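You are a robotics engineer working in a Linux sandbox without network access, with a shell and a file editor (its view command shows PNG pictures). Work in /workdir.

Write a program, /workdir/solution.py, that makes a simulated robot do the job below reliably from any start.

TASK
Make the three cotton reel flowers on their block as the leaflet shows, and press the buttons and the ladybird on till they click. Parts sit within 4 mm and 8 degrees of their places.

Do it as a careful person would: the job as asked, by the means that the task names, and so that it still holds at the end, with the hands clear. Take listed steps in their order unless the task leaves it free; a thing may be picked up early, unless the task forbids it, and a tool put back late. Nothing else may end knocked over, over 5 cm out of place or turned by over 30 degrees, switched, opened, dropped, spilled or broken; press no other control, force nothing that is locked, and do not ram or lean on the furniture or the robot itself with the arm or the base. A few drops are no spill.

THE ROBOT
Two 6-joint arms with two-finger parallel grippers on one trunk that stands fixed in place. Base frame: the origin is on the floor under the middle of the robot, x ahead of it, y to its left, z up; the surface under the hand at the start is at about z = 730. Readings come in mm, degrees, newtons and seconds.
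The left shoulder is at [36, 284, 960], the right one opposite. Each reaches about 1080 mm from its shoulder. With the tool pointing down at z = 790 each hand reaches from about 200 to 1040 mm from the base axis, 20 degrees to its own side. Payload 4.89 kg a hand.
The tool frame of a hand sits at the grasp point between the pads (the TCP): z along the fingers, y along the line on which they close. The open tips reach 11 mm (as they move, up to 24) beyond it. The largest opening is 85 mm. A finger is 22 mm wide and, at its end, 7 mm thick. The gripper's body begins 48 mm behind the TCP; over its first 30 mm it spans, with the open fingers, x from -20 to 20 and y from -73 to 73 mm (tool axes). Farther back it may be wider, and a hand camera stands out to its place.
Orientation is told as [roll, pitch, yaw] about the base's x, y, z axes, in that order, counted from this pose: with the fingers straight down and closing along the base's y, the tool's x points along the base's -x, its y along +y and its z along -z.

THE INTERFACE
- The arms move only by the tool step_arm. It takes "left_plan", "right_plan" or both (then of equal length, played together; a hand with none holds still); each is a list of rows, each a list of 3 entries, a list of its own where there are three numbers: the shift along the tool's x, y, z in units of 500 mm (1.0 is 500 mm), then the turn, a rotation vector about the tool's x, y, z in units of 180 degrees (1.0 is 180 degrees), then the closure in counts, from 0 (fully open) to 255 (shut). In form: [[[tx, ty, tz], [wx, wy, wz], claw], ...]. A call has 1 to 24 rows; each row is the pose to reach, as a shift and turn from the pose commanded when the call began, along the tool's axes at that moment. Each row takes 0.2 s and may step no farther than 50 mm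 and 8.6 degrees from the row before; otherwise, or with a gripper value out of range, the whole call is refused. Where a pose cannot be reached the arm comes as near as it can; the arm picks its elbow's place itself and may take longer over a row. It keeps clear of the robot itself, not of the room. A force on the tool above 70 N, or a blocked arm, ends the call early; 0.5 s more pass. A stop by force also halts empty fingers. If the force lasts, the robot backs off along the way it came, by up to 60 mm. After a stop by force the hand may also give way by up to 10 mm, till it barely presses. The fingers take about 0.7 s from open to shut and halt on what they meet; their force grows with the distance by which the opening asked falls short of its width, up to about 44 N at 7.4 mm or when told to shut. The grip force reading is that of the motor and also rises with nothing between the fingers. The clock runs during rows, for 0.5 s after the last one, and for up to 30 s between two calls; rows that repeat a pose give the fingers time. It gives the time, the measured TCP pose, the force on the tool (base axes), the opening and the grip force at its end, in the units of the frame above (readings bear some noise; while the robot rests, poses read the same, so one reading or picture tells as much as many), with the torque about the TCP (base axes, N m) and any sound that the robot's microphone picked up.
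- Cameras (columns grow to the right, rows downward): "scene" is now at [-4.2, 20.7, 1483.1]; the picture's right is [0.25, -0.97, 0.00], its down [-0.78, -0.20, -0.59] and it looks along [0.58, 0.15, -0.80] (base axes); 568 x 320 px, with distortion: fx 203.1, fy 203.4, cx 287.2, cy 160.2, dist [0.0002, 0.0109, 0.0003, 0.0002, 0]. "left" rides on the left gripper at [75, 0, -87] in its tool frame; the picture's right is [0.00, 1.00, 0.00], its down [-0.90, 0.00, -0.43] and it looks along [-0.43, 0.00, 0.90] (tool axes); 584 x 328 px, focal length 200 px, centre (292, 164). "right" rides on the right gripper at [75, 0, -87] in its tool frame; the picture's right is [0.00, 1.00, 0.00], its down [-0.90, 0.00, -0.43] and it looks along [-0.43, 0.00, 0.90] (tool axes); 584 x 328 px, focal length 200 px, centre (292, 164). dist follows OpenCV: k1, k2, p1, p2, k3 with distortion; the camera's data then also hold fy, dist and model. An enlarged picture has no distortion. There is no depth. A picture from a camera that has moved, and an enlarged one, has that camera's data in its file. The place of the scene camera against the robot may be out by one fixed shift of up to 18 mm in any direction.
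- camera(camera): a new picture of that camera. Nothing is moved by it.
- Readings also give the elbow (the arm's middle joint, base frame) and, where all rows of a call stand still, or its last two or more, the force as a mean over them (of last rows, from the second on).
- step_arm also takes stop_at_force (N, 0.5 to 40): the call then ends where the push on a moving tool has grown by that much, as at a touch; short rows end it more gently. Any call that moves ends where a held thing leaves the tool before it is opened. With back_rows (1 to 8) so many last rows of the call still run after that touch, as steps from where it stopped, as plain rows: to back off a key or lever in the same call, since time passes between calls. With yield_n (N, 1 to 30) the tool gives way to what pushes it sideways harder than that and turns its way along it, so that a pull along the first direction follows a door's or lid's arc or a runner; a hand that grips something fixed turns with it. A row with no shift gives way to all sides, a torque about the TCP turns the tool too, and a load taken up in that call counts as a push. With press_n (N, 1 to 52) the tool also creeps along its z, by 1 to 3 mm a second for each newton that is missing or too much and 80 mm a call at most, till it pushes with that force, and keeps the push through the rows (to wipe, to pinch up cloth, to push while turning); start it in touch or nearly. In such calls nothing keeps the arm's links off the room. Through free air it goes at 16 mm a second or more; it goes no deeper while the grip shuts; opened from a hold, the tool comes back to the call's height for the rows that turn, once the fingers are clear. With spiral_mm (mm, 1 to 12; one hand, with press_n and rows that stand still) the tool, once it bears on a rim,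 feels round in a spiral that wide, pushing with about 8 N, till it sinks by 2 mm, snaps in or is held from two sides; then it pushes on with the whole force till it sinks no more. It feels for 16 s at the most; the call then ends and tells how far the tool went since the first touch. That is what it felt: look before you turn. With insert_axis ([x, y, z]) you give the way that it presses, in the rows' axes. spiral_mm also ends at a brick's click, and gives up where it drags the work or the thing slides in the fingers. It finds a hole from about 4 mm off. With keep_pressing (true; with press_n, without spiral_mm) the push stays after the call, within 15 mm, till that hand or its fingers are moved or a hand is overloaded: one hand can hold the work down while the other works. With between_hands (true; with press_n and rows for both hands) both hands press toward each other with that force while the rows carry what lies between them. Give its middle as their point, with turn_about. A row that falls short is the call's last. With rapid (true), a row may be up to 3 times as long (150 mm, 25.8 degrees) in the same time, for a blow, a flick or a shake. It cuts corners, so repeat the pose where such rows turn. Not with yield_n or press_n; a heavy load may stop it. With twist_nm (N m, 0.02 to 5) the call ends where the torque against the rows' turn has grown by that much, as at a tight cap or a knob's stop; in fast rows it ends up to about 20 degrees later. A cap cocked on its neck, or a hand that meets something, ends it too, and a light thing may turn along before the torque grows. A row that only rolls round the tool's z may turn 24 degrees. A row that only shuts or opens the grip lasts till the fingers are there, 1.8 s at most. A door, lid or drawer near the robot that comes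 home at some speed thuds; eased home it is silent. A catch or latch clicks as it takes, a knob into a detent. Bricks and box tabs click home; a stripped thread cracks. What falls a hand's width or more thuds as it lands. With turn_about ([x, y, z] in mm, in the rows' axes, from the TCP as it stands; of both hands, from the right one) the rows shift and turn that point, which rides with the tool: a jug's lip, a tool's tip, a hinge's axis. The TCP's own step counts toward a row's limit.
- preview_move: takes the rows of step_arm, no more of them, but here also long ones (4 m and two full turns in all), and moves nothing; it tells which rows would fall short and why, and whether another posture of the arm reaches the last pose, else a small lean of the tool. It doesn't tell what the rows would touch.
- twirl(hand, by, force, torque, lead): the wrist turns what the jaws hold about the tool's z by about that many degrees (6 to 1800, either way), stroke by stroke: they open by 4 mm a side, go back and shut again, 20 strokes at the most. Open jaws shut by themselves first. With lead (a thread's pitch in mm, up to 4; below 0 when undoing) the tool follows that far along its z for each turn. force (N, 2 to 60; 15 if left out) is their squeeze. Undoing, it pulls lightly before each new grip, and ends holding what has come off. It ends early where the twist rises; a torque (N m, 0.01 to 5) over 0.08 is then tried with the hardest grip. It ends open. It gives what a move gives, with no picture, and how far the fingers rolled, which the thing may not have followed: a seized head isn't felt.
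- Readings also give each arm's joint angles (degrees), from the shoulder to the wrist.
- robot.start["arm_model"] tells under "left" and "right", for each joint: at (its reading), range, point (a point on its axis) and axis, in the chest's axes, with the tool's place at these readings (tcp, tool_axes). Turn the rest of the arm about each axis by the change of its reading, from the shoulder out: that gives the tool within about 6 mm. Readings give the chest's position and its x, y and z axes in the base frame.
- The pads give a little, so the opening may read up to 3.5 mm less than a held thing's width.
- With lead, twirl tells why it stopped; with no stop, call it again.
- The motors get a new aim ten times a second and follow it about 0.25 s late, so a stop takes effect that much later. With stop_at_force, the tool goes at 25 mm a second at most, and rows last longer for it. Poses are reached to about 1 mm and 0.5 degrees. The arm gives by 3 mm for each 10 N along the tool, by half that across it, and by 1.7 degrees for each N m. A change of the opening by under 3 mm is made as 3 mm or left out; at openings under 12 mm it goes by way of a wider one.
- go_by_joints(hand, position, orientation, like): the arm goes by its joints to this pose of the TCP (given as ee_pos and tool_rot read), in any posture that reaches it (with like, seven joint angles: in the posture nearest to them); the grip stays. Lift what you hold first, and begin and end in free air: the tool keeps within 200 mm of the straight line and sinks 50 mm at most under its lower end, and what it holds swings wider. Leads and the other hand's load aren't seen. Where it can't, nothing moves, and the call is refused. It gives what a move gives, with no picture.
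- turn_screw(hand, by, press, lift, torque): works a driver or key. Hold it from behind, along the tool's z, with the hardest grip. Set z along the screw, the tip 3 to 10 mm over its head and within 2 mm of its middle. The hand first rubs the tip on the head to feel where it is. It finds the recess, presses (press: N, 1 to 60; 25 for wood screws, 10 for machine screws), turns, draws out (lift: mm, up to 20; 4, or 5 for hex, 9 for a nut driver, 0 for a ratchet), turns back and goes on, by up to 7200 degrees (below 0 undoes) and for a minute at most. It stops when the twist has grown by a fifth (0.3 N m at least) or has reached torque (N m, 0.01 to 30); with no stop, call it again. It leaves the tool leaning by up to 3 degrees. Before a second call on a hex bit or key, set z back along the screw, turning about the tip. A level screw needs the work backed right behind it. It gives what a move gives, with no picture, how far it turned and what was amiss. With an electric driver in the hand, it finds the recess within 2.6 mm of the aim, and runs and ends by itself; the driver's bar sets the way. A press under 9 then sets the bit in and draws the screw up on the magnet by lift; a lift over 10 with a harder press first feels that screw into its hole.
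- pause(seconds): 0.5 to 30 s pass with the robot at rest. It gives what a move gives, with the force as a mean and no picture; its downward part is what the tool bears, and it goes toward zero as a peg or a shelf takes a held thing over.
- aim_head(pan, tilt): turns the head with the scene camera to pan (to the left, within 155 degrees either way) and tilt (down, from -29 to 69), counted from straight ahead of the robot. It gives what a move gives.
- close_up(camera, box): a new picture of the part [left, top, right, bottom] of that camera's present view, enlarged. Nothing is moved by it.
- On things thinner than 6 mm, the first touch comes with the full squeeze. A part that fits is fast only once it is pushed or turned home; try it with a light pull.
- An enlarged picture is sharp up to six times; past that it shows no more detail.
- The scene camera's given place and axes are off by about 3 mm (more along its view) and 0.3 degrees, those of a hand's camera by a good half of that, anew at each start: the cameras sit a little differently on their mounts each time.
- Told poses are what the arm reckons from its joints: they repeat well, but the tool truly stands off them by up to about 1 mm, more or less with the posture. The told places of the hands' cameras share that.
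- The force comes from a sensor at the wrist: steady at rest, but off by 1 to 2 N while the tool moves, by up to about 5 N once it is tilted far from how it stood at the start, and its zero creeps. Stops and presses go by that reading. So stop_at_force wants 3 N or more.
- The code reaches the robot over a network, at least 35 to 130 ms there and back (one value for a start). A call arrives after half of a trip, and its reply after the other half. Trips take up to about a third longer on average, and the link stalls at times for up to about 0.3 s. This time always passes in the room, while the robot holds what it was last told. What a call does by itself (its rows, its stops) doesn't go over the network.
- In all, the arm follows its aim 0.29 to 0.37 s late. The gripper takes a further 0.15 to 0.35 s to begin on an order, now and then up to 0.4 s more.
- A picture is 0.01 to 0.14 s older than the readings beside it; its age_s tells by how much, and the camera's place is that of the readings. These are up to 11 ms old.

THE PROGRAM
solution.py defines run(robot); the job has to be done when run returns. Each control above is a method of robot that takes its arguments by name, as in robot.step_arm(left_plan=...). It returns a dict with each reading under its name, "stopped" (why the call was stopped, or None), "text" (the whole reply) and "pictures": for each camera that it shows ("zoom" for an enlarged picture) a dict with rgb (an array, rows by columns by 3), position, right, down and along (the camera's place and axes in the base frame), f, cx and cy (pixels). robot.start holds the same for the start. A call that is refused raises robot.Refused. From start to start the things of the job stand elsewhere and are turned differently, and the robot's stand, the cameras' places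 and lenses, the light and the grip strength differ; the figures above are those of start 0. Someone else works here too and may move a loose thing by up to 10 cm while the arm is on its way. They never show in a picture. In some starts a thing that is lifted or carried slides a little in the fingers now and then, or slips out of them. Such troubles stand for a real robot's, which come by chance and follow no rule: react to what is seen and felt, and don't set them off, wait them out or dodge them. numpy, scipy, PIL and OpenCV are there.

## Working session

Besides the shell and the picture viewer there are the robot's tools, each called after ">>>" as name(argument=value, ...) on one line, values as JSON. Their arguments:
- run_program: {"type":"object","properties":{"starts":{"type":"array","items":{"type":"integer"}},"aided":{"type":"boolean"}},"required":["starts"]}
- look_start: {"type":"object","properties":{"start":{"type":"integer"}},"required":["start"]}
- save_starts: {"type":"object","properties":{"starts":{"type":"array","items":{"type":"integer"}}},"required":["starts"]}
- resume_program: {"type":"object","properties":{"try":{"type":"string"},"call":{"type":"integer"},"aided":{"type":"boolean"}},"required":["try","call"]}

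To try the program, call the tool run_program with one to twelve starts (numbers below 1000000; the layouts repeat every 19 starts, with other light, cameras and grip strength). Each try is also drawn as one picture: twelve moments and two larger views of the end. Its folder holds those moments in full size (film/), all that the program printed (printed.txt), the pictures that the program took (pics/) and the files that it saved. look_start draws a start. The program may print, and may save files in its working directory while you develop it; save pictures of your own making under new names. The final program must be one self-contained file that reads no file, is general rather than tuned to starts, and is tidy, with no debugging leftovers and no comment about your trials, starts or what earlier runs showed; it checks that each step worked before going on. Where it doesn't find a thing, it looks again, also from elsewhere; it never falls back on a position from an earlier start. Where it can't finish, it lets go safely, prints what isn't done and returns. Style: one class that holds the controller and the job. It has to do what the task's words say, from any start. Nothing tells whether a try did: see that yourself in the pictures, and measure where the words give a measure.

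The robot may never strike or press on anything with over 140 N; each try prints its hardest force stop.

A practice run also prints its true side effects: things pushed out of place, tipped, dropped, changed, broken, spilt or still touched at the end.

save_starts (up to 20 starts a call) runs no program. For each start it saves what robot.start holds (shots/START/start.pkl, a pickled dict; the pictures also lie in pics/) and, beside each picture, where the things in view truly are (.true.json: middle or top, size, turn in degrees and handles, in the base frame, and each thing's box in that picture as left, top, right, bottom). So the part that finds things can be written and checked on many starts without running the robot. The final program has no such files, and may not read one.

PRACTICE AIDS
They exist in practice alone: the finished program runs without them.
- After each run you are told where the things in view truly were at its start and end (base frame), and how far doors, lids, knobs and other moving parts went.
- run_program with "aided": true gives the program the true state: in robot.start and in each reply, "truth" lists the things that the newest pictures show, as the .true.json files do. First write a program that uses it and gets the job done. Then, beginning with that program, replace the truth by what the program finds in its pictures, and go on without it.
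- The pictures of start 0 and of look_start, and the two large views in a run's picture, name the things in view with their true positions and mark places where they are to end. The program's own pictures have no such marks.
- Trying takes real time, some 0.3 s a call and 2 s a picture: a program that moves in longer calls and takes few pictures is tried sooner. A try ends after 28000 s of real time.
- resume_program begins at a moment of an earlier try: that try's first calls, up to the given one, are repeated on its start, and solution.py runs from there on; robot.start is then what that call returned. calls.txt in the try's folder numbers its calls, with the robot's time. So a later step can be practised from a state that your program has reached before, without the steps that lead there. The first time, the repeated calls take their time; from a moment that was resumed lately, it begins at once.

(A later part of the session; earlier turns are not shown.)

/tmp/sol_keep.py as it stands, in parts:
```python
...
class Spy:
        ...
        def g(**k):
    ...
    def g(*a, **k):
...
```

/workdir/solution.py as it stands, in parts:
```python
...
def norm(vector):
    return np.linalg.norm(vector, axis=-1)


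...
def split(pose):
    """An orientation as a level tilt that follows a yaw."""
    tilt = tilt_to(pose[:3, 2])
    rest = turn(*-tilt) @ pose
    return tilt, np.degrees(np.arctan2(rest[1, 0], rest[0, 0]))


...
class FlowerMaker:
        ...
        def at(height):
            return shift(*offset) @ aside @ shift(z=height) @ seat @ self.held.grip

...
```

>>> run_program(starts=[100,101,102,103,104,105,106,107,108,109,110,111], aided=false)

```text
start 100: the program ran to its end; ended at 1176 s after 869 calls; force stops 0; side effects: none; picture: runs/047_start100/film.png
truly, at the start (base frame, mm): flower block middle [435.0, 120.0, 751.0], turned -105.0 degrees; short green stem middle [535.0, 322.0, 801.0], turned 90.0 degrees; pink cotton reel middle [312.0, 420.0, 758.0], turned 137.0 degrees; pink tin flower middle [624.0, -184.0, 736.0], turned -178.0 degrees; long green stem middle [535.0, 438.0, 828.0], turned 90.0 degrees; purple cotton reel middle [370.0, 436.0, 758.0], turned 48.0 degrees; purple tin flower middle [515.0, -237.0, 744.0], turned 15.0 degrees; medium green stem middle [535.0, 380.0, 814.0], turned 90.0 degrees; orange cotton reel middle [489.0, 364.0, 758.0], turned 121.0 degrees; orange tin flower middle [525.0, -131.0, 744.0], turned 90.0 degrees; yellow button middle [319.0, -75.0, 741.0], turned 160.0 degrees; yellow button middle [619.0, -281.0, 735.0], turned 82.0 degrees; yellow button middle [399.0, -197.0, 743.0], turned 89.0 degrees; wooden ladybird middle [293.0, -165.0, 743.0], turned 180.0 degrees; flower leaflet middle [676.0, 100.0, 863.0], turned -90.0 degrees; petal board middle [440.0, -180.0, 734.0], turned -90.0 degrees
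truly, at the end (base frame, mm): flower block middle [435.0, 119.0, 751.0], turned -105.0 degrees; short green stem middle [456.0, 199.0, 799.0], turned 15.0 degrees; pink cotton reel middle [456.0, 199.0, 786.0], turned -71.0 degrees; pink tin flower middle [456.0, 198.0, 843.0], turned -165.0 degrees; long green stem middle [435.0, 120.0, 826.0], turned 64.0 degrees; purple cotton reel middle [436.0, 120.0, 786.0], turned -164.0 degrees; purple tin flower middle [435.0, 120.0, 898.0], turned 75.0 degrees; medium green stem middle [414.0, 40.0, 812.0], turned 13.0 degrees; orange cotton reel middle [414.0, 40.0, 786.0], turned 74.0 degrees; orange tin flower middle [415.0, 41.0, 870.0], turned 101.0 degrees; yellow button middle [456.0, 199.0, 855.0], turned 106.0 degrees; yellow button middle [415.0, 40.0, 882.0], turned 126.0 degrees; yellow button middle [436.0, 120.0, 910.0], turned 113.0 degrees; wooden ladybird middle [400.0, 86.0, 774.0], turned -106.0 degrees
All three flowers and the ladybird are in place.

start 101: the program ran to its end; ended at 1076 s after 836 calls; force stops 0; side effects: none; picture: runs/047_start101/film.png
truly, at the start (base frame, mm): flower block middle [472.0, 66.0, 751.0], turned -95.0 degrees; short green stem middle [585.0, 272.0, 801.0], turned 90.0 degrees; pink cotton reel middle [490.0, 388.0, 758.0], turned 48.0 degrees; pink tin flower middle [633.0, -281.0, 743.0], turned 125.0 degrees; long green stem middle [585.0, 388.0, 828.0], turned 90.0 degrees; purple cotton reel middle [394.0, 407.0, 758.0], turned 3.0 degrees; purple tin flower middle [366.0, -237.0, 744.0], turned -125.0 degrees; medium green stem middle [585.0, 330.0, 814.0], turned 90.0 degrees; orange cotton reel middle [493.0, 318.0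, 758.0], turned -97.0 degrees; orange tin flower middle [575.0, -181.0, 744.0], turned 90.0 degrees; yellow button middle [387.0, -145.0, 743.0], turned -63.0 degrees; yellow button middle [444.0, -201.0, 743.0], turned -106.0 degrees; yellow button middle [459.0, -349.0, 735.0], turned -95.0 degrees; wooden ladybird middle [553.0, -120.0, 742.0], turned 32.0 degrees; flower leaflet middle [726.0, 50.0, 863.0], turned -90.0 degrees; petal board middle [490.0, -230.0, 734.0], turned -90.0 degrees
truly, at the end (base frame, mm): flower block middle [472.0, 66.0, 751.0], turned -95.0 degrees; short green stem middle [480.0, 148.0, 799.0], turned 73.0 degrees; pink cotton reel middle [479.0, 148.0, 786.0], turned 82.0 degrees; pink tin flower middle [480.0, 148.0, 843.0], turned 146.0 degrees; long green stem middle [472.0, 66.0, 826.0], turned 69.0 degrees; purple cotton reel middle [471.0, 66.0, 786.0], turned -165.0 degrees; purple tin flower middle [471.0, 67.0, 898.0], turned -96.0 degrees; medium green stem middle [464.0, -15.0, 812.0], turned 41.0 degrees; orange cotton reel middle [463.0, -15.0, 786.0], turned -106.0 degrees; orange tin flower middle [463.0, -14.0, 870.0], turned 111.0 degrees; yellow button middle [472.0, 67.0, 910.0], turned -54.0 degrees; yellow button middle [480.0, 148.0, 855.0], turned -74.0 degrees; yellow button middle [464.0, -15.0, 882.0], turned 24.0 degrees; wooden ladybird middle [442.0, 28.0, 774.0], turned -98.0 degrees
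All three flowers and the ladybird are in place.

start 102: the program ran to its end; ended at 1276 s after 870 calls; force stops 0; side effects: none; picture: runs/047_start102/film.png
truly, at the start (base frame, mm): flower block middle [512.0, 250.0, 751.0], turned 172.0 degrees; short green stem middle [634.0, 372.0, 801.0], turned 90.0 degrees; pink cotton reel middle [579.0, 519.0, 758.0], turned 97.0 degrees; pink tin flower middle [713.0, -121.0, 736.0], turned -99.0 degrees; long green stem middle [635.0, 488.0, 828.0], turned 90.0 degrees; purple cotton reel middle [439.0, 478.0, 758.0], turned 101.0 degrees; purple tin flower middle [543.0, -233.0, 743.0], turned 140.0 degrees; medium green stem middle [635.0, 430.0, 814.0], turned 90.0 degrees; orange cotton reel middle [579.0, 361.0, 758.0], turned 7.0 degrees; orange tin flower middle [625.0, -81.0, 744.0], turned 90.0 degrees; yellow button middle [395.0, -135.0, 741.0], turned -129.0 degrees; yellow button middle [532.0, -114.0, 743.0], turned -75.0 degrees; yellow button middle [695.0, -199.0, 735.0], turned -29.0 degrees; wooden ladybird middle [424.0, -56.0, 745.0], turned -58.0 degrees; flower leaflet middle [776.0, 150.0, 863.0], turned -90.0 degrees; stem board middle [540.0, 430.0, 747.0], turned -90.0 degrees
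truly, at the end (base frame, mm): flower block middle [509.0, 247.0, 751.0], turned 171.0 degrees; short green stem middle [590.0, 234.0, 799.0], turned 46.0 degrees; pink cotton reel middle [590.0, 234.0, 786.0], turned -123.0 degrees; pink tin flower middle [590.0, 234.0, 843.0], turned -70.0 degrees; long green stem middle [509.0, 247.0, 826.0], turned 69.0 degrees; purple cotton reel middle [509.0, 246.0, 786.0], turned 146.0 degrees; purple tin flower middle [509.0, 248.0, 898.0], turned -99.0 degrees; medium green stem middle [428.0, 260.0, 812.0], turned 95.0 degrees; orange cotton reel middle [428.0, 260.0, 786.0], turned -46.0 degrees; orange tin flower middle [427.0, 261.0, 870.0], turned 119.0 degrees; yellow button middle [510.0, 247.0, 910.0], turned -97.0 degrees; yellow button middle [590.0, 234.0, 855.0], turned -72.0 degrees; yellow button middle [428.0, 260.0, 882.0], turned 23.0 degrees; wooden ladybird middle [472.0, 278.0, 774.0], turned 171.0 degrees
orange flower: the fingers did not close on it
All three flowers and the ladybird are in place.

start 103: the program ran to its end; ended at 1152 s after 812 calls; force stops 0; side effects: none; picture: runs/047_start103/film.png
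truly, at the start (base frame, mm): flower block middle [496.0, 138.0, 751.0], turned -141.0 degrees; short green stem middle [635.0, 372.0, 801.0], turned 90.0 degrees; pink cotton reel middle [424.0, 547.0, 754.0], turned 49.0 degrees; pink tin flower middle [622.0, -227.0, 744.0], turned 10.0 degrees; long green stem middle [635.0, 488.0, 828.0], turned 90.0 degrees; purple cotton reel middle [572.0, 512.0, 758.0], turned -110.0 degrees; purple tin flower middle [527.0, -144.0, 744.0], turned 32.0 degrees; medium green stem middle [635.0, 430.0, 814.0], turned 90.0 degrees; orange cotton reel middle [382.0, 364.0, 754.0], turned 156.0 degrees; orange tin flower middle [545.0, -57.0, 744.0], turned 88.0 degrees; yellow button middle [486.0, -31.0, 743.0], turned -105.0 degrees; yellow button middle [705.0, -91.0, 735.0], turned -72.0 degrees; yellow button middle [420.0, -226.0, 743.0], turned 100.0 degrees; wooden ladybird middle [403.0, -49.0, 745.0], turned 146.0 degrees; flower leaflet middle [776.0, 150.0, 863.0], turned -90.0 degrees; petal board middle [540.0, -130.0, 734.0], turned -90.0 degrees
truly, at the end (base frame, mm): flower block middle [496.0, 138.0, 751.0], turned -141.0 degrees; short green stem middle [560.0, 190.0, 799.0], turned 39.0 degrees; pink cotton reel middle [560.0, 190.0, 786.0], turned 67.0 degrees; pink tin flower middle [560.0, 190.0, 843.0], turned 39.0 degrees; long green stem middle [496.0, 138.0, 826.0], turned 73.0 degrees; purple cotton reel middle [495.0, 138.0, 786.0], turned 65.0 degrees; purple tin flower middle [497.0, 138.0, 898.0], turned 41.0 degrees; medium green stem middle [433.0, 86.0, 812.0], turned 39.0 degrees; orange cotton reel middle [433.0, 86.0, 786.0], turned 100.0 degrees; orange tin flower middle [433.0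, 86.0, 870.0], turned 116.0 degrees; yellow button middle [496.0, 139.0, 910.0], turned -96.0 degrees; yellow button middle [433.0, 85.0, 882.0], turned -121.0 degrees; yellow button middle [560.0, 190.0, 855.0], turned 127.0 degrees; wooden ladybird middle [448.0, 132.0, 774.0], turned -141.0 degrees
All three flowers and the ladybird are in place.

start 104: the program ran to its end; ended at 1081 s after 821 calls; force stops 0; side effects: none; picture: runs/047_start104/film.png
truly, at the start (base frame, mm): flower block middle [471.0, 145.0, 751.0], turned -12.0 degrees; short green stem middle [584.0, 422.0, 801.0], turned 90.0 degrees; pink cotton reel middle [503.0, 564.0, 758.0], turned -150.0 degrees; pink tin flower middle [580.0, -147.0, 744.0], turned -172.0 degrees; long green stem middle [585.0, 538.0, 828.0], turned 90.0 degrees; purple cotton reel middle [383.0, 534.0, 758.0], turned -168.0 degrees; purple tin flower middle [490.0, -128.0, 744.0], turned 90.0 degrees; medium green stem middle [585.0, 480.0, 814.0], turned 90.0 degrees; orange cotton reel middle [391.0, 631.0, 750.0], turned -138.0 degrees; orange tin flower middle [575.0, -31.0, 744.0], turned 90.0 degrees; yellow button middle [503.0, -40.0, 743.0], turned -126.0 degrees; yellow button middle [555.0, -85.0, 743.0], turned -164.0 degrees; yellow button middle [454.0, -193.0, 735.0], turned -139.0 degrees; wooden ladybird middle [468.0, 1.0, 745.0], turned 87.0 degrees; flower leaflet middle [726.0, 200.0, 863.0], turned -90.0 degrees; petal board middle [490.0, -80.0, 734.0], turned -90.0 degrees
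truly, at the end (base frame, mm): flower block middle [452.0, 212.0, 751.0], turned -14.0 degrees; short green stem middle [373.0, 231.0, 799.0], turned 32.0 degrees; pink cotton reel middle [373.0, 231.0, 786.0], turned -26.0 degrees; pink tin flower middle [373.0, 231.0, 843.0], turned -133.0 degrees; long green stem middle [452.0, 212.0, 826.0], turned 31.0 degrees; purple cotton reel middle [452.0, 211.0, 786.0], turned 103.0 degrees; purple tin flower middle [452.0, 212.0, 898.0], turned 121.0 degrees; medium green stem middle [532.0, 192.0, 812.0], turned 30.0 degrees; orange cotton reel middle [532.0, 192.0, 786.0], turned 149.0 degrees; orange tin flower middle [531.0, 193.0, 870.0], turned 89.0 degrees; yellow button middle [531.0, 192.0, 882.0], turned -106.0 degrees; yellow button middle [452.0, 212.0, 910.0], turned -140.0 degrees; yellow button middle [373.0, 231.0, 855.0], turned 162.0 degrees; wooden ladybird middle [486.0, 177.0, 774.0], turned -15.0 degrees
All three flowers and the ladybird are in place.

start 105: the program ran to its end; ended at 1129 s after 824 calls; force stops 0; side effects: none; picture: runs/047_start105/film.png
truly, at the start (base frame, mm): flower block middle [480.0, 178.0, 751.0], turned -167.0 degrees; short green stem middle [585.0, 372.0, 801.0], turned 90.0 degrees; pink cotton reel middle [508.0, 549.0, 750.0], turned 31.0 degrees; pink tin flower middle [616.0, -221.0, 744.0], turned 164.0 degrees; long green stem middle [585.0, 488.0, 828.0], turned 90.0 degrees; purple cotton reel middle [368.0, 436.0, 758.0], turned -166.0 degrees; purple tin flower middle [499.0, -170.0, 744.0], turned -107.0 degrees; medium green stem middle [585.0, 430.0, 814.0], turned 90.0 degrees; orange cotton reel middle [413.0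, 492.0, 758.0], turned 84.0 degrees; orange tin flower middle [552.0, -38.0, 744.0], turned -21.0 degrees; yellow button middle [392.0, -35.0, 743.0], turned -166.0 degrees; yellow button middle [432.0, -238.0, 740.0], turned -178.0 degrees; yellow button middle [613.0, -147.0, 743.0], turned 33.0 degrees; wooden ladybird middle [465.0, -51.0, 745.0], turned -15.0 degrees; flower leaflet middle [726.0, 150.0, 863.0], turned -90.0 degrees; stem board middle [490.0, 430.0, 747.0], turned -90.0 degrees
truly, at the end (base frame, mm): flower block middle [480.0, 178.0, 751.0], turned -167.0 degrees; short green stem middle [560.0, 197.0, 799.0], turned 28.0 degrees; pink cotton reel middle [560.0, 197.0, 786.0], turned 167.0 degrees; pink tin flower middle [560.0, 197.0, 843.0], turned -167.0 degrees; long green stem middle [480.0, 178.0, 826.0], turned 58.0 degrees; purple cotton reel middle [480.0, 178.0, 786.0], turned -138.0 degrees; purple tin flower middle [481.0, 178.0, 898.0], turned -75.0 degrees; medium green stem middle [400.0, 160.0, 812.0], turned 60.0 degrees; orange cotton reel middle [400.0, 160.0, 786.0], turned 2.0 degrees; orange tin flower middle [402.0, 160.0, 870.0], turned -12.0 degrees; yellow button middle [401.0, 160.0, 882.0], turned -161.0 degrees; yellow button middle [560.0, 197.0, 855.0], turned -41.0 degrees; yellow button middle [480.0, 179.0, 910.0], turned 61.0 degrees; wooden ladybird middle [434.0, 194.0, 774.0], turned -166.0 degrees
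All three flowers and the ladybird are in place.

start 106: the program ran to its end; ended at 1340 s after 958 calls; force stops 0; side effects: none; picture: runs/047_start106/film.png
truly, at the start (base frame, mm): flower block middle [596.0, 188.0, 751.0], turned -98.0 degrees; short green stem middle [634.0, 422.0, 801.0], turned 90.0 degrees; pink cotton reel middle [440.0, 447.0, 758.0], turned -123.0 degrees; pink tin flower middle [635.0, -129.0, 744.0], turned 90.0 degrees; long green stem middle [635.0, 538.0, 828.0], turned 90.0 degrees; purple cotton reel middle [368.0, 498.0, 745.0], turned -76.0 degrees; purple tin flower middle [519.0, -179.0, 744.0], turned 160.0 degrees; medium green stem middle [635.0, 480.0, 814.0], turned 90.0 degrees; orange cotton reel middle [537.0, 474.0, 758.0], turned 38.0 degrees; orange tin flower middle [608.0, -29.0, 744.0], turned -31.0 degrees; yellow button middle [440.0, 32.0, 741.0], turned 21.0 degrees; yellow button middle [489.0, -50.0, 743.0], turned -6.0 degrees; yellow button middle [651.0, -195.0, 735.0], turned -117.0 degrees; wooden ladybird middle [387.0, -176.0, 737.0], turned -179.0 degrees; flower leaflet middle [776.0, 200.0, 863.0], turned -90.0 degrees; petal board middle [540.0, -80.0, 734.0], turned -90.0 degrees
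truly, at the end (base frame, mm): flower block middle [596.0, 188.0, 751.0], turned -98.0 degrees; short green stem middle [607.0, 270.0, 799.0], turned 37.0 degrees; pink cotton reel middle [607.0, 270.0, 786.0], turned 21.0 degrees; pink tin flower middle [607.0, 269.0, 843.0], turned 143.0 degrees; long green stem middle [597.0, 189.0, 826.0], turned 51.0 degrees; purple cotton reel middle [596.0, 189.0, 786.0], turned -108.0 degrees; purple tin flower middle [597.0, 190.0, 898.0], turned 173.0 degrees; medium green stem middle [585.0, 108.0, 812.0], turned 67.0 degrees; orange cotton reel middle [585.0, 108.0, 786.0], turned -148.0 degrees; orange tin flower middle [585.0, 108.0, 870.0], turned 5.0 degrees; yellow button middle [585.0, 108.0, 882.0], turned 16.0 degrees; yellow button middle [607.0, 270.0, 855.0], turned 22.0 degrees; yellow button middle [597.0, 189.0, 910.0], turned -174.0 degrees; wooden ladybird middle [565.0, 151.0, 774.0], turned -98.0 degrees
All three flowers and the ladybird are in place.

start 107: the program ran to its end; ended at 1266 s after 877 calls; force stops 0; side effects: none; picture: runs/047_start107/film.png
truly, at the start (base frame, mm): flower block middle [431.0, 260.0, 751.0], turned 35.0 degrees; short green stem middle [535.0, 472.0, 801.0], turned 90.0 degrees; pink cotton reel middle [477.0, 538.0, 758.0], turned 11.0 degrees; pink tin flower middle [557.0, -117.0, 744.0], turned 62.0 degrees; long green stem middle [535.0, 588.0, 828.0], turned 90.0 degrees; purple cotton reel middle [413.0, 536.0, 758.0], turned 14.0 degrees; purple tin flower middle [460.0, -61.0, 744.0], turned 166.0 degrees; medium green stem middle [535.0, 530.0, 814.0], turned 90.0 degrees; orange cotton reel middle [369.0, 649.0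, 754.0], turned 159.0 degrees; orange tin flower middle [525.0, 19.0, 744.0], turned 90.0 degrees; yellow button middle [462.0, 61.0, 743.0], turned -101.0 degrees; yellow button middle [485.0, -145.0, 735.0], turned -141.0 degrees; yellow button middle [388.0, -103.0, 743.0], turned -160.0 degrees; wooden ladybird middle [388.0, 16.0, 745.0], turned 1.0 degrees; flower leaflet middle [676.0, 250.0, 863.0], turned -90.0 degrees; stem board middle [440.0, 530.0, 747.0], turned -90.0 degrees
truly, at the end (base frame, mm): flower block middle [431.0, 260.0, 751.0], turned 35.0 degrees; short green stem middle [364.0, 213.0, 799.0], turned 35.0 degrees; pink cotton reel middle [364.0, 213.0, 786.0], turned -53.0 degrees; pink tin flower middle [365.0, 213.0, 843.0], turned 94.0 degrees; long green stem middle [432.0, 260.0, 826.0], turned 48.0 degrees; purple cotton reel middle [431.0, 260.0, 786.0], turned -87.0 degrees; purple tin flower middle [432.0, 260.0, 898.0], turned 170.0 degrees; medium green stem middle [499.0, 307.0, 812.0], turned 66.0 degrees; orange cotton reel middle [499.0, 307.0, 786.0], turned -74.0 degrees; orange tin flower middle [499.0, 308.0, 870.0], turned 87.0 degrees; yellow button middle [365.0, 213.0, 855.0], turned -86.0 degrees; yellow button middle [499.0, 307.0, 882.0], turned 164.0 degrees; yellow button middle [432.0, 260.0, 910.0], turned -146.0 degrees; wooden ladybird middle [479.0, 263.0, 774.0], turned 35.0 degrees
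orange flower: it has been moved
All three flowers and the ladybird are in place.

start 108: the program ran to its end; ended at 1238 s after 905 calls; force stops 0; side effects: none; picture: runs/047_start108/film.png
truly, at the start (base frame, mm): flower block middle [570.0, 75.0, 751.0], turned 45.0 degrees; short green stem middle [692.0, 270.0, 801.0], turned 90.0 degrees; pink cotton reel middle [617.0, 275.0, 758.0], turned -46.0 degrees; pink tin flower middle [785.0, -328.0, 736.0], turned -79.0 degrees; long green stem middle [693.0, 386.0, 828.0], turned 90.0 degrees; purple cotton reel middle [530.0, 378.0, 758.0], turned 104.0 degrees; purple tin flower middle [666.0, -215.0, 744.0], turned 39.0 degrees; medium green stem middle [692.0, 328.0, 814.0], turned 90.0 degrees; orange cotton reel middle [576.0, 445.0, 750.0], turned 13.0 degrees; orange tin flower middle [532.0, -135.0, 744.0], turned 27.0 degrees; yellow button middle [602.0, -133.0, 743.0], turned -58.0 degrees; yellow button middle [742.0, -208.0, 740.0], turned -68.0 degrees; yellow button middle [487.0, -223.0, 743.0], turned 95.0 degrees; wooden ladybird middle [445.0, -160.0, 742.0], turned -140.0 degrees; flower leaflet middle [832.0, 47.0, 863.0], turned -90.0 degrees; stem board middle [597.0, 329.0, 747.0], turned -90.0 degrees
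truly, at the end (base frame, mm): flower block middle [570.0, 75.0, 751.0], turned 45.0 degrees; short green stem middle [513.0, 16.0, 799.0], turned 16.0 degrees; pink cotton reel middle [513.0, 16.0, 786.0], turned 148.0 degrees; pink tin flower middle [512.0, 16.0, 843.0], turned -15.0 degrees; long green stem middle [570.0, 75.0, 826.0], turned 30.0 degrees; purple cotton reel middle [570.0, 74.0, 786.0], turned 90.0 degrees; purple tin flower middle [571.0, 75.0, 898.0], turned 45.0 degrees; medium green stem middle [628.0, 133.0, 812.0], turned 91.0 degrees; orange cotton reel middle [628.0, 133.0, 786.0], turned 134.0 degrees; orange tin flower middle [628.0, 134.0, 870.0], turned 45.0 degrees; yellow button middle [513.0, 16.0, 855.0], turned -40.0 degrees; yellow button middle [627.0, 133.0, 882.0], turned -51.0 degrees; yellow button middle [571.0, 75.0, 910.0], turned 121.0 degrees; wooden ladybird middle [617.0, 86.0, 774.0], turned 46.0 degrees
button on the orange flower: it has been moved
All three flowers and the ladybird are in place.

start 109: the program ran to its end; ended at 1283 s after 942 calls; force stops 0; side effects: none; picture: runs/047_start109/film.png
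truly, at the start (base frame, mm): flower block middle [406.0, 176.0, 751.0], turned -160.0 degrees; short green stem middle [534.0, 372.0, 801.0], turned 90.0 degrees; pink cotton reel middle [374.0, 505.0, 758.0], turned 24.0 degrees; pink tin flower middle [589.0, -157.0, 741.0], turned -127.0 degrees; long green stem middle [535.0, 488.0, 828.0], turned 90.0 degrees; purple cotton reel middle [329.0, 368.0, 758.0], turned 147.0 degrees; purple tin flower middle [478.0, -194.0, 744.0], turned -163.0 degrees; medium green stem middle [535.0, 430.0, 814.0], turned 90.0 degrees; orange cotton reel middle [309.0, 497.0, 758.0], turned -35.0 degrees; orange tin flower middle [469.0, -18.0, 740.0], turned -152.0 degrees; yellow button middle [286.0, -162.0, 741.0], turned 101.0 degrees; yellow button middle [392.0, -248.0, 735.0], turned -40.0 degrees; yellow button middle [311.0, -248.0, 735.0], turned -32.0 degrees; wooden ladybird middle [542.0, -45.0, 745.0], turned 3.0 degrees; flower leaflet middle [676.0, 150.0, 863.0], turned -90.0 degrees; petal board middle [440.0, -130.0, 734.0], turned -90.0 degrees
truly, at the end (base frame, mm): flower block middle [406.0, 176.0, 751.0], turned -160.0 degrees; short green stem middle [484.0, 203.0, 799.0], turned 36.0 degrees; pink cotton reel middle [484.0, 203.0, 786.0], turned -34.0 degrees; pink tin flower middle [484.0, 204.0, 843.0], turned -99.0 degrees; long green stem middle [407.0, 176.0, 826.0], turned 35.0 degrees; purple cotton reel middle [406.0, 176.0, 786.0], turned 82.0 degrees; purple tin flower middle [407.0, 176.0, 898.0], turned -115.0 degrees; medium green stem middle [329.0, 149.0, 812.0], turned 76.0 degrees; orange cotton reel middle [330.0, 148.0, 786.0], turned -108.0 degrees; orange tin flower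 middle [329.0, 148.0, 870.0], turned -109.0 degrees; yellow button middle [329.0, 149.0, 882.0], turned 95.0 degrees; yellow button middle [407.0, 176.0, 910.0], turned -83.0 degrees; yellow button middle [484.0, 204.0, 855.0], turned 53.0 degrees; wooden ladybird middle [359.0, 186.0, 774.0], turned -159.0 degrees
orange flower: it slipped out of the fingers
All three flowers and the ladybird are in place.

start 110: the program ran to its end; ended at 1223 s after 879 calls; force stops 0; side effects: none; picture: runs/047_start110/film.png
truly, at the start (base frame, mm): flower block middle [459.0, 134.0, 751.0], turned 42.0 degrees; short green stem middle [569.0, 321.0, 801.0], turned 91.0 degrees; pink cotton reel middle [506.0, 332.0, 758.0], turned 146.0 degrees; pink tin flower middle [563.0, -202.0, 744.0], turned -96.0 degrees; long green stem middle [568.0, 437.0, 828.0], turned 91.0 degrees; purple cotton reel middle [485.0, 436.0, 758.0], turned 87.0 degrees; purple tin flower middle [520.0, -293.0, 741.0], turned 97.0 degrees; medium green stem middle [569.0, 379.0, 814.0], turned 91.0 degrees; orange cotton reel middle [437.0, 371.0, 758.0], turned -59.0 degrees; orange tin flower middle [335.0, -246.0, 741.0], turned 171.0 degrees; yellow button middle [484.0, -92.0, 743.0], turned -86.0 degrees; yellow button middle [411.0, -259.0, 743.0], turned 77.0 degrees; yellow button middle [641.0, -190.0, 735.0], turned -162.0 degrees; wooden ladybird middle [414.0, -104.0, 745.0], turned -18.0 degrees; flower leaflet middle [714.0, 101.0, 863.0], turned -89.0 degrees; stem board middle [473.0, 378.0, 747.0], turned -89.0 degrees
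truly, at the end (base frame, mm): flower block middle [459.0, 133.0, 751.0], turned 42.0 degrees; short green stem middle [398.0, 79.0, 799.0], turned 13.0 degrees; pink cotton reel middle [398.0, 79.0, 786.0], turned 84.0 degrees; pink tin flower middle [398.0, 79.0, 843.0], turned -78.0 degrees; long green stem middle [459.0, 134.0, 826.0], turned 74.0 degrees; purple cotton reel middle [459.0, 133.0, 786.0], turned 31.0 degrees; purple tin flower middle [459.0, 134.0, 898.0], turned -138.0 degrees; medium green stem middle [520.0, 189.0, 812.0], turned 73.0 degrees; orange cotton reel middle [520.0, 188.0, 786.0], turned -25.0 degrees; orange tin flower middle [519.0, 190.0, 870.0], turned 144.0 degrees; yellow button middle [398.0, 79.0, 855.0], turned -64.0 degrees; yellow button middle [459.0, 134.0, 910.0], turned 100.0 degrees; yellow button middle [520.0, 189.0, 882.0], turned -129.0 degrees; wooden ladybird middle [506.0, 142.0, 774.0], turned 40.0 degrees
button on the purple flower: it slipped out of the fingers
All three flowers and the ladybird are in place.

start 111: the program ran to its end; ended at 1286 s after 915 calls; force stops 0; side effects: none; picture: runs/047_start111/film.png
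truly, at the start (base frame, mm): flower block middle [576.0, 280.0, 751.0], turned -82.0 degrees; short green stem middle [685.0, 472.0, 801.0], turned 90.0 degrees; pink cotton reel middle [538.0, 666.0, 745.0], turned -175.0 degrees; pink tin flower middle [703.0, -135.0, 742.0], turned 32.0 degrees; long green stem middle [685.0, 588.0, 828.0], turned 90.0 degrees; purple cotton reel middle [631.0, 573.0, 758.0], turned 28.0 degrees; purple tin flower middle [800.0, -43.0, 736.0], turned 71.0 degrees; medium green stem middle [685.0, 530.0, 814.0], turned 90.0 degrees; orange cotton reel middle [643.0, 519.0, 758.0], turned -77.0 degrees; orange tin flower middle [675.0, 19.0, 744.0], turned 90.0 degrees; yellow button middle [539.0, 43.0, 743.0], turned -151.0 degrees; yellow button middle [566.0, -59.0, 743.0], turned -152.0 degrees; yellow button middle [474.0, -103.0, 743.0], turned 123.0 degrees; wooden ladybird middle [440.0, 57.0, 742.0], turned -154.0 degrees; flower leaflet middle [826.0, 250.0, 863.0], turned -90.0 degrees; stem board middle [590.0, 530.0, 747.0], turned -90.0 degrees
truly, at the end (base frame, mm): flower block middle [481.0, 273.0, 751.0], turned -84.0 degrees; short green stem middle [473.0, 354.0, 799.0], turned 35.0 degrees; pink cotton reel middle [473.0, 355.0, 786.0], turned 168.0 degrees; pink tin flower middle [473.0, 355.0, 843.0], turned 34.0 degrees; long green stem middle [481.0, 273.0, 826.0], turned 37.0 degrees; purple cotton reel middle [481.0, 273.0, 786.0], turned -98.0 degrees; purple tin flower middle [481.0, 272.0, 898.0], turned 96.0 degrees; medium green stem middle [490.0, 191.0, 812.0], turned 36.0 degrees; orange cotton reel middle [490.0, 192.0, 786.0], turned -28.0 degrees; orange tin flower middle [489.0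, 192.0, 870.0], turned 122.0 degrees; yellow button middle [490.0, 191.0, 882.0], turned -142.0 degrees; yellow button middle [473.0, 355.0, 855.0], turned -169.0 degrees; yellow button middle [481.0, 273.0, 910.0], turned 147.0 degrees; wooden ladybird middle [460.0, 229.0, 774.0], turned -84.0 degrees
orange reel: it slipped out of the fingers
purple flower: it slipped out of the fingers
All three flowers and the ladybird are in place.
```

```bash
cd /workdir; md5sum solution.py; ls runs/047_start111; cat > t_end.py <<'E'
import numpy as np,sys
# block x y yaw | stems s,l,m xyz | reels xyz | flowers xyz yaw | buttons xyz (any order) | ladybird xyz yaw
for line in open(sys.argv[1]):
    name,*groups=line.split('|'); G=[np.array(g.split(),float) for g in groups]
    (bx,by,yaw),stems,reels,flowers,buttons,lady=G
    c,s=np.cos(np.radians(yaw)),np.sin(np.radians(yaw)); at=lambda x,y,z:np.array([bx+c*x-s*y,by+s*x+c*y,z])
    X=(-82,0,82); e=[];a=[]
    for k in range(3):
        e+=[np.linalg.norm(stems[3*k:3*k+3]-at(X[k],0,(799,826.5,812.5)[k])),np.linalg.norm(reels[3*k:3*k+3]-at(X[k],0,786)),
            np.linalg.norm(flowers[4*k:4*k+3]-at(X[k],0,(843,898,870)[k])),np.linalg.norm(buttons.reshape(3,3)-at(X[k],0,(855,910,882)[k]),axis=1).min()]
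        p=360/(6,8,7)[k]; a.append(abs((flowers[4*k+3]-yaw+p/2)%p-p/2))
    e.append(np.linalg.norm(lady[:3]-at(41,-25.4,774))); a.append(abs((lady[3]-yaw+180)%360-180))
    print(name,'worst %.1f mm, %.1f deg'%(max(e),max(a)))
E
cat > exp/e047.txt <<'E'
100|435 119 -105|456 199 799 435 120 826 414 40 812|456 199 786 436 120 786 414 40 786|456 198 843 -165 435 120 898 75 415 41 870 101|456 199 855 415 40 882 436 120 910|400 86 774 -106
101|472 66 -95|480 148 799 472 66 826 464 -15 812|479 148 786 471 66 786 463 -15 786|480 148 843 146 471 67 898 -96 463 -14 870 111|472 67 910 480 148 855 464 -15 882|442 28 774 -98
102|509 247 171|590 234 799 509 247 826 428 260 812|590 234 786 509 246 786 428 260 786|590 234 843 -70 509 248 898 -99 427 261 870 119|510 247 910 590 234 855 428 260 882|472 278 774 171
103|496 138 -141|560 190 799 496 138 826 433 86 812|560 190 786 495 138 786 433 86 786|560 190 843 39 497 138 898 41 433 86 870 116|496 139 910 433 85 882 560 190 855|448 132 774 -141
104|452 212 -14|373 231 799 452 212 826 532 192 812|373 231 786 452 211 786 532 192 786|373 231 843 -133 452 212 898 121 531 193 870 89|531 192 882 452 212 910 373 231 855|486 177 774 -15
105|480 178 -167|560 197 799 480 178 826 400 160 812|560 197 786 480 178 786 400 160 786|560 197 843 -167 481 178 898 -75 402 160 870 -12|401 160 882 560 197 855 480 179 910|434 194 774 -166
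106|596 188 -98|607 270 799 597 189 826 585 108 812|607 270 786 596 189 786 585 108 786|607 269 843 143 597 190 898 173 585 108 870 5|585 108 882 607 270 855 597 189 910|565 151 774 -98
107|431 260 35|364 213 799 432 260 826 499 307 812|364 213 786 431 260 786 499 307 786|365 213 843 94 432 260 898 170 499 308 870 87|365 213 855 499 307 882 432 260 910|479 263 774 35
108|570 75 45|513 16 799 570 75 826 628 133 812|513 16 786 570 74 786 628 133 786|512 16 843 -15 571 75 898 45 628 134 870 45|513 16 855 627 133 882 571 75 910|617 86 774 46
109|406 176 -160|484 203 799 407 176 826 329 149 812|484 203 786 406 176 786 330 148 786|484 204 843 -99 407 176 898 -115 329 148 870 -109|329 149 882 407 176 910 484 204 855|359 186 774 -159
110|459 133 42|398 79 799 459 134 826 520 189 812|398 79 786 459 133 786 520 188 786|398 79 843 -78 459 134 898 -138 519 190 870 144|398 79 855 459 134 910 520 189 882|506 142 774 40
111|481 273 -84|473 354 799 481 273 826 490 191 812|473 355 786 481 273 786 490 192 786|473 355 843 34 481 272 898 96 489 192 870 122|490 191 882 473 355 855 481 273 910|460 229 774 -84
E
python3 t_end.py exp/e047.txt; head -5 runs/047_start111/calls.txt
```

```text
832efa23cb82f5ea4224d417f577037d  solution.py
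calls.txt
film
film.png
pics
printed.txt
solution.py
100 worst 1.7 mm, 1.0 deg
101 worst 2.5 mm, 3.0 deg
102 worst 1.5 mm, 1.0 deg
103 worst 1.6 mm, 2.0 deg
104 worst 1.0 mm, 1.0 deg
105 worst 2.0 mm, 2.0 deg
106 worst 2.2 mm, 1.0 deg
107 worst 1.3 mm, 1.0 deg
108 worst 1.4 mm, 1.0 deg
109 worst 1.4 mm, 1.0 deg
110 worst 2.3 mm, 2.0 deg
111 worst 1.0 mm, 2.0 deg
1 1.7 s step_arm
2 4.2 s step_arm
3 5.9 s step_arm
4 8.4 s step_arm
5 8.5 s close_up
```

View /workdir/runs/047_start111/film.png

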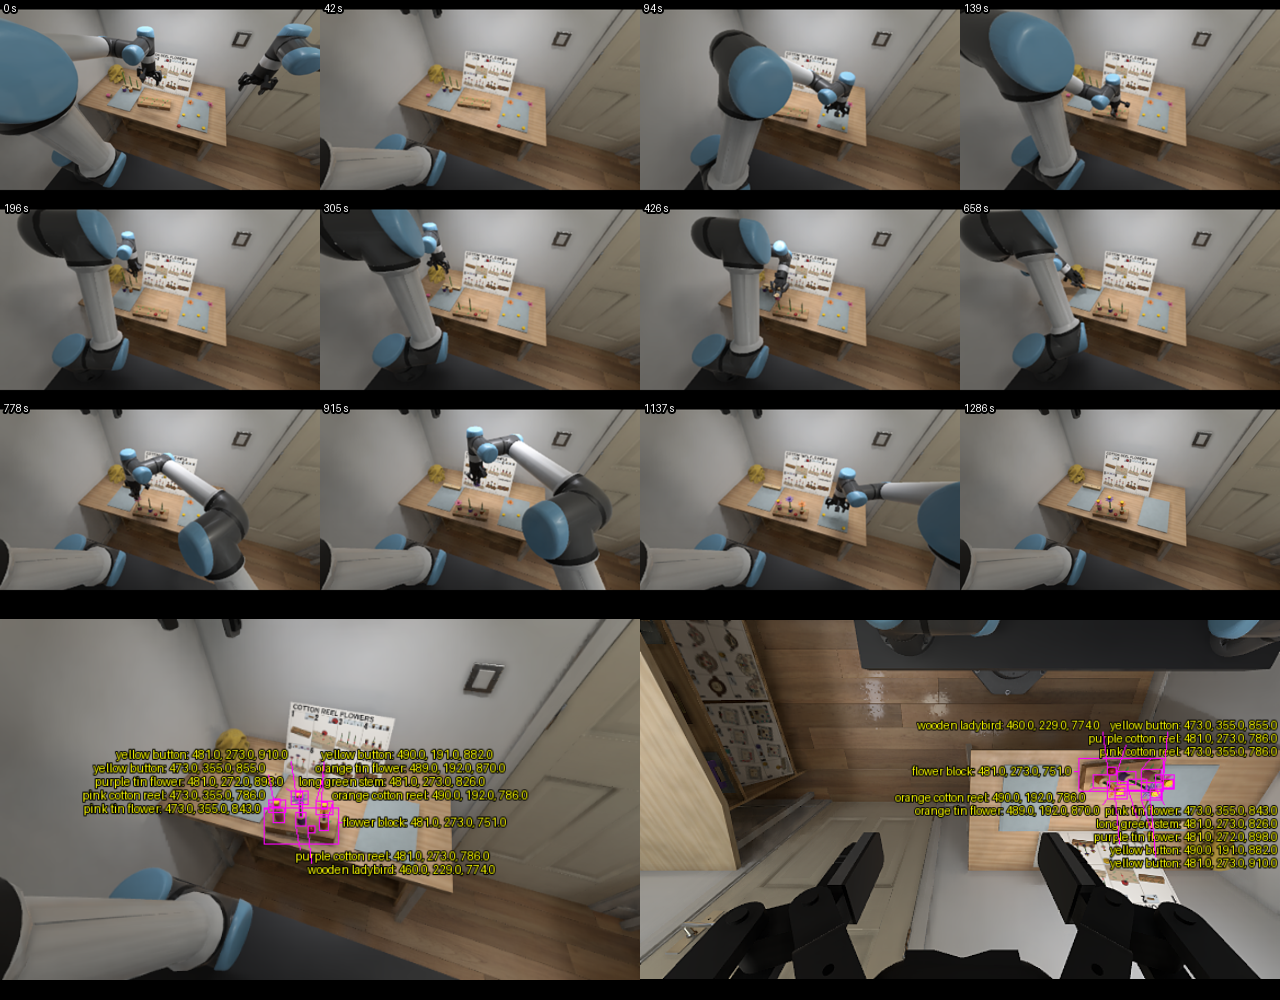

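```bash
cd /workdir && md5sum solution.py && wc -l solution.py && cat t_end.py && head -30 exp/e047.txt
```

```text
832efa23cb82f5ea4224d417f577037d  solution.py
1834 solution.py
import numpy as np,sys
# block x y yaw | stems s,l,m xyz | reels xyz | flowers xyz yaw | buttons xyz (any order) | ladybird xyz yaw
for line in open(sys.argv[1]):
    name,*groups=line.split('|'); G=[np.array(g.split(),float) for g in groups]
    (bx,by,yaw),stems,reels,flowers,buttons,lady=G
    c,s=np.cos(np.radians(yaw)),np.sin(np.radians(yaw)); at=lambda x,y,z:np.array([bx+c*x-s*y,by+s*x+c*y,z])
    X=(-82,0,82); e=[];a=[]
    for k in range(3):
        e+=[np.linalg.norm(stems[3*k:3*k+3]-at(X[k],0,(799,826.5,812.5)[k])),np.linalg.norm(reels[3*k:3*k+3]-at(X[k],0,786)),
            np.linalg.norm(flowers[4*k:4*k+3]-at(X[k],0,(843,898,870)[k])),np.linalg.norm(buttons.reshape(3,3)-at(X[k],0,(855,910,882)[k]),axis=1).min()]
        p=360/(6,8,7)[k]; a.append(abs((flowers[4*k+3]-yaw+p/2)%p-p/2))
    e.append(np.linalg.norm(lady[:3]-at(41,-25.4,774))); a.append(abs((lady[3]-yaw+180)%360-180))
    print(name,'worst %.1f mm, %.1f deg'%(max(e),max(a)))
100|435 119 -105|456 199 799 435 120 826 414 40 812|456 199 786 436 120 786 414 40 786|456 198 843 -165 435 120 898 75 415 41 870 101|456 199 855 415 40 882 436 120 910|400 86 774 -106
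101|472 66 -95|480 148 799 472 66 826 464 -15 812|479 148 786 471 66 786 463 -15 786|480 148 843 146 471 67 898 -96 463 -14 870 111|472 67 910 480 148 855 464 -15 882|442 28 774 -98
102|509 247 171|590 234 799 509 247 826 428 260 812|590 234 786 509 246 786 428 260 786|590 234 843 -70 509 248 898 -99 427 261 870 119|510 247 910 590 234 855 428 260 882|472 278 774 171
103|496 138 -141|560 190 799 496 138 826 433 86 812|560 190 786 495 138 786 433 86 786|560 190 843 39 497 138 898 41 433 86 870 116|496 139 910 433 85 882 560 190 855|448 132 774 -141
104|452 212 -14|373 231 799 452 212 826 532 192 812|373 231 786 452 211 786 532 192 786|373 231 843 -133 452 212 898 121 531 193 870 89|531 192 882 452 212 910 373 231 855|486 177 774 -15
105|480 178 -167|560 197 799 480 178 826 400 160 812|560 197 786 480 178 786 400 160 786|560 197 843 -167 481 178 898 -75 402 160 870 -12|401 160 882 560 197 855 480 179 910|434 194 774 -166
106|596 188 -98|607 270 799 597 189 826 585 108 812|607 270 786 596 189 786 585 108 786|607 269 843 143 597 190 898 173 585 108 870 5|585 108 882 607 270 855 597 189 910|565 151 774 -98
107|431 260 35|364 213 799 432 260 826 499 307 812|364 213 786 431 260 786 499 307 786|365 213 843 94 432 260 898 170 499 308 870 87|365 213 855 499 307 882 432 260 910|479 263 774 35
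108|570 75 45|513 16 799 570 75 826 628 133 812|513 16 786 570 74 786 628 133 786|512 16 843 -15 571 75 898 45 628 134 870 45|513 16 855 627 133 882 571 75 910|617 86 774 46
109|406 176 -160|484 203 799 407 176 826 329 149 812|484 203 786 406 176 786 330 148 786|484 204 843 -99 407 176 898 -115 329 148 870 -109|329 149 882 407 176 910 484 204 855|359 186 774 -159
110|459 133 42|398 79 799 459 134 826 520 189 812|398 79 786 459 133 786 520 188 786|398 79 843 -78 459 134 898 -138 519 190 870 144|398 79 855 459 134 910 520 189 882|506 142 774 40
111|481 273 -84|473 354 799 481 273 826 490 191 812|473 355 786 481 273 786 490 192 786|473 355 843 34 481 272 898 96 489 192 870 122|490 191 882 473 355 855 481 273 910|460 229 774 -84
```

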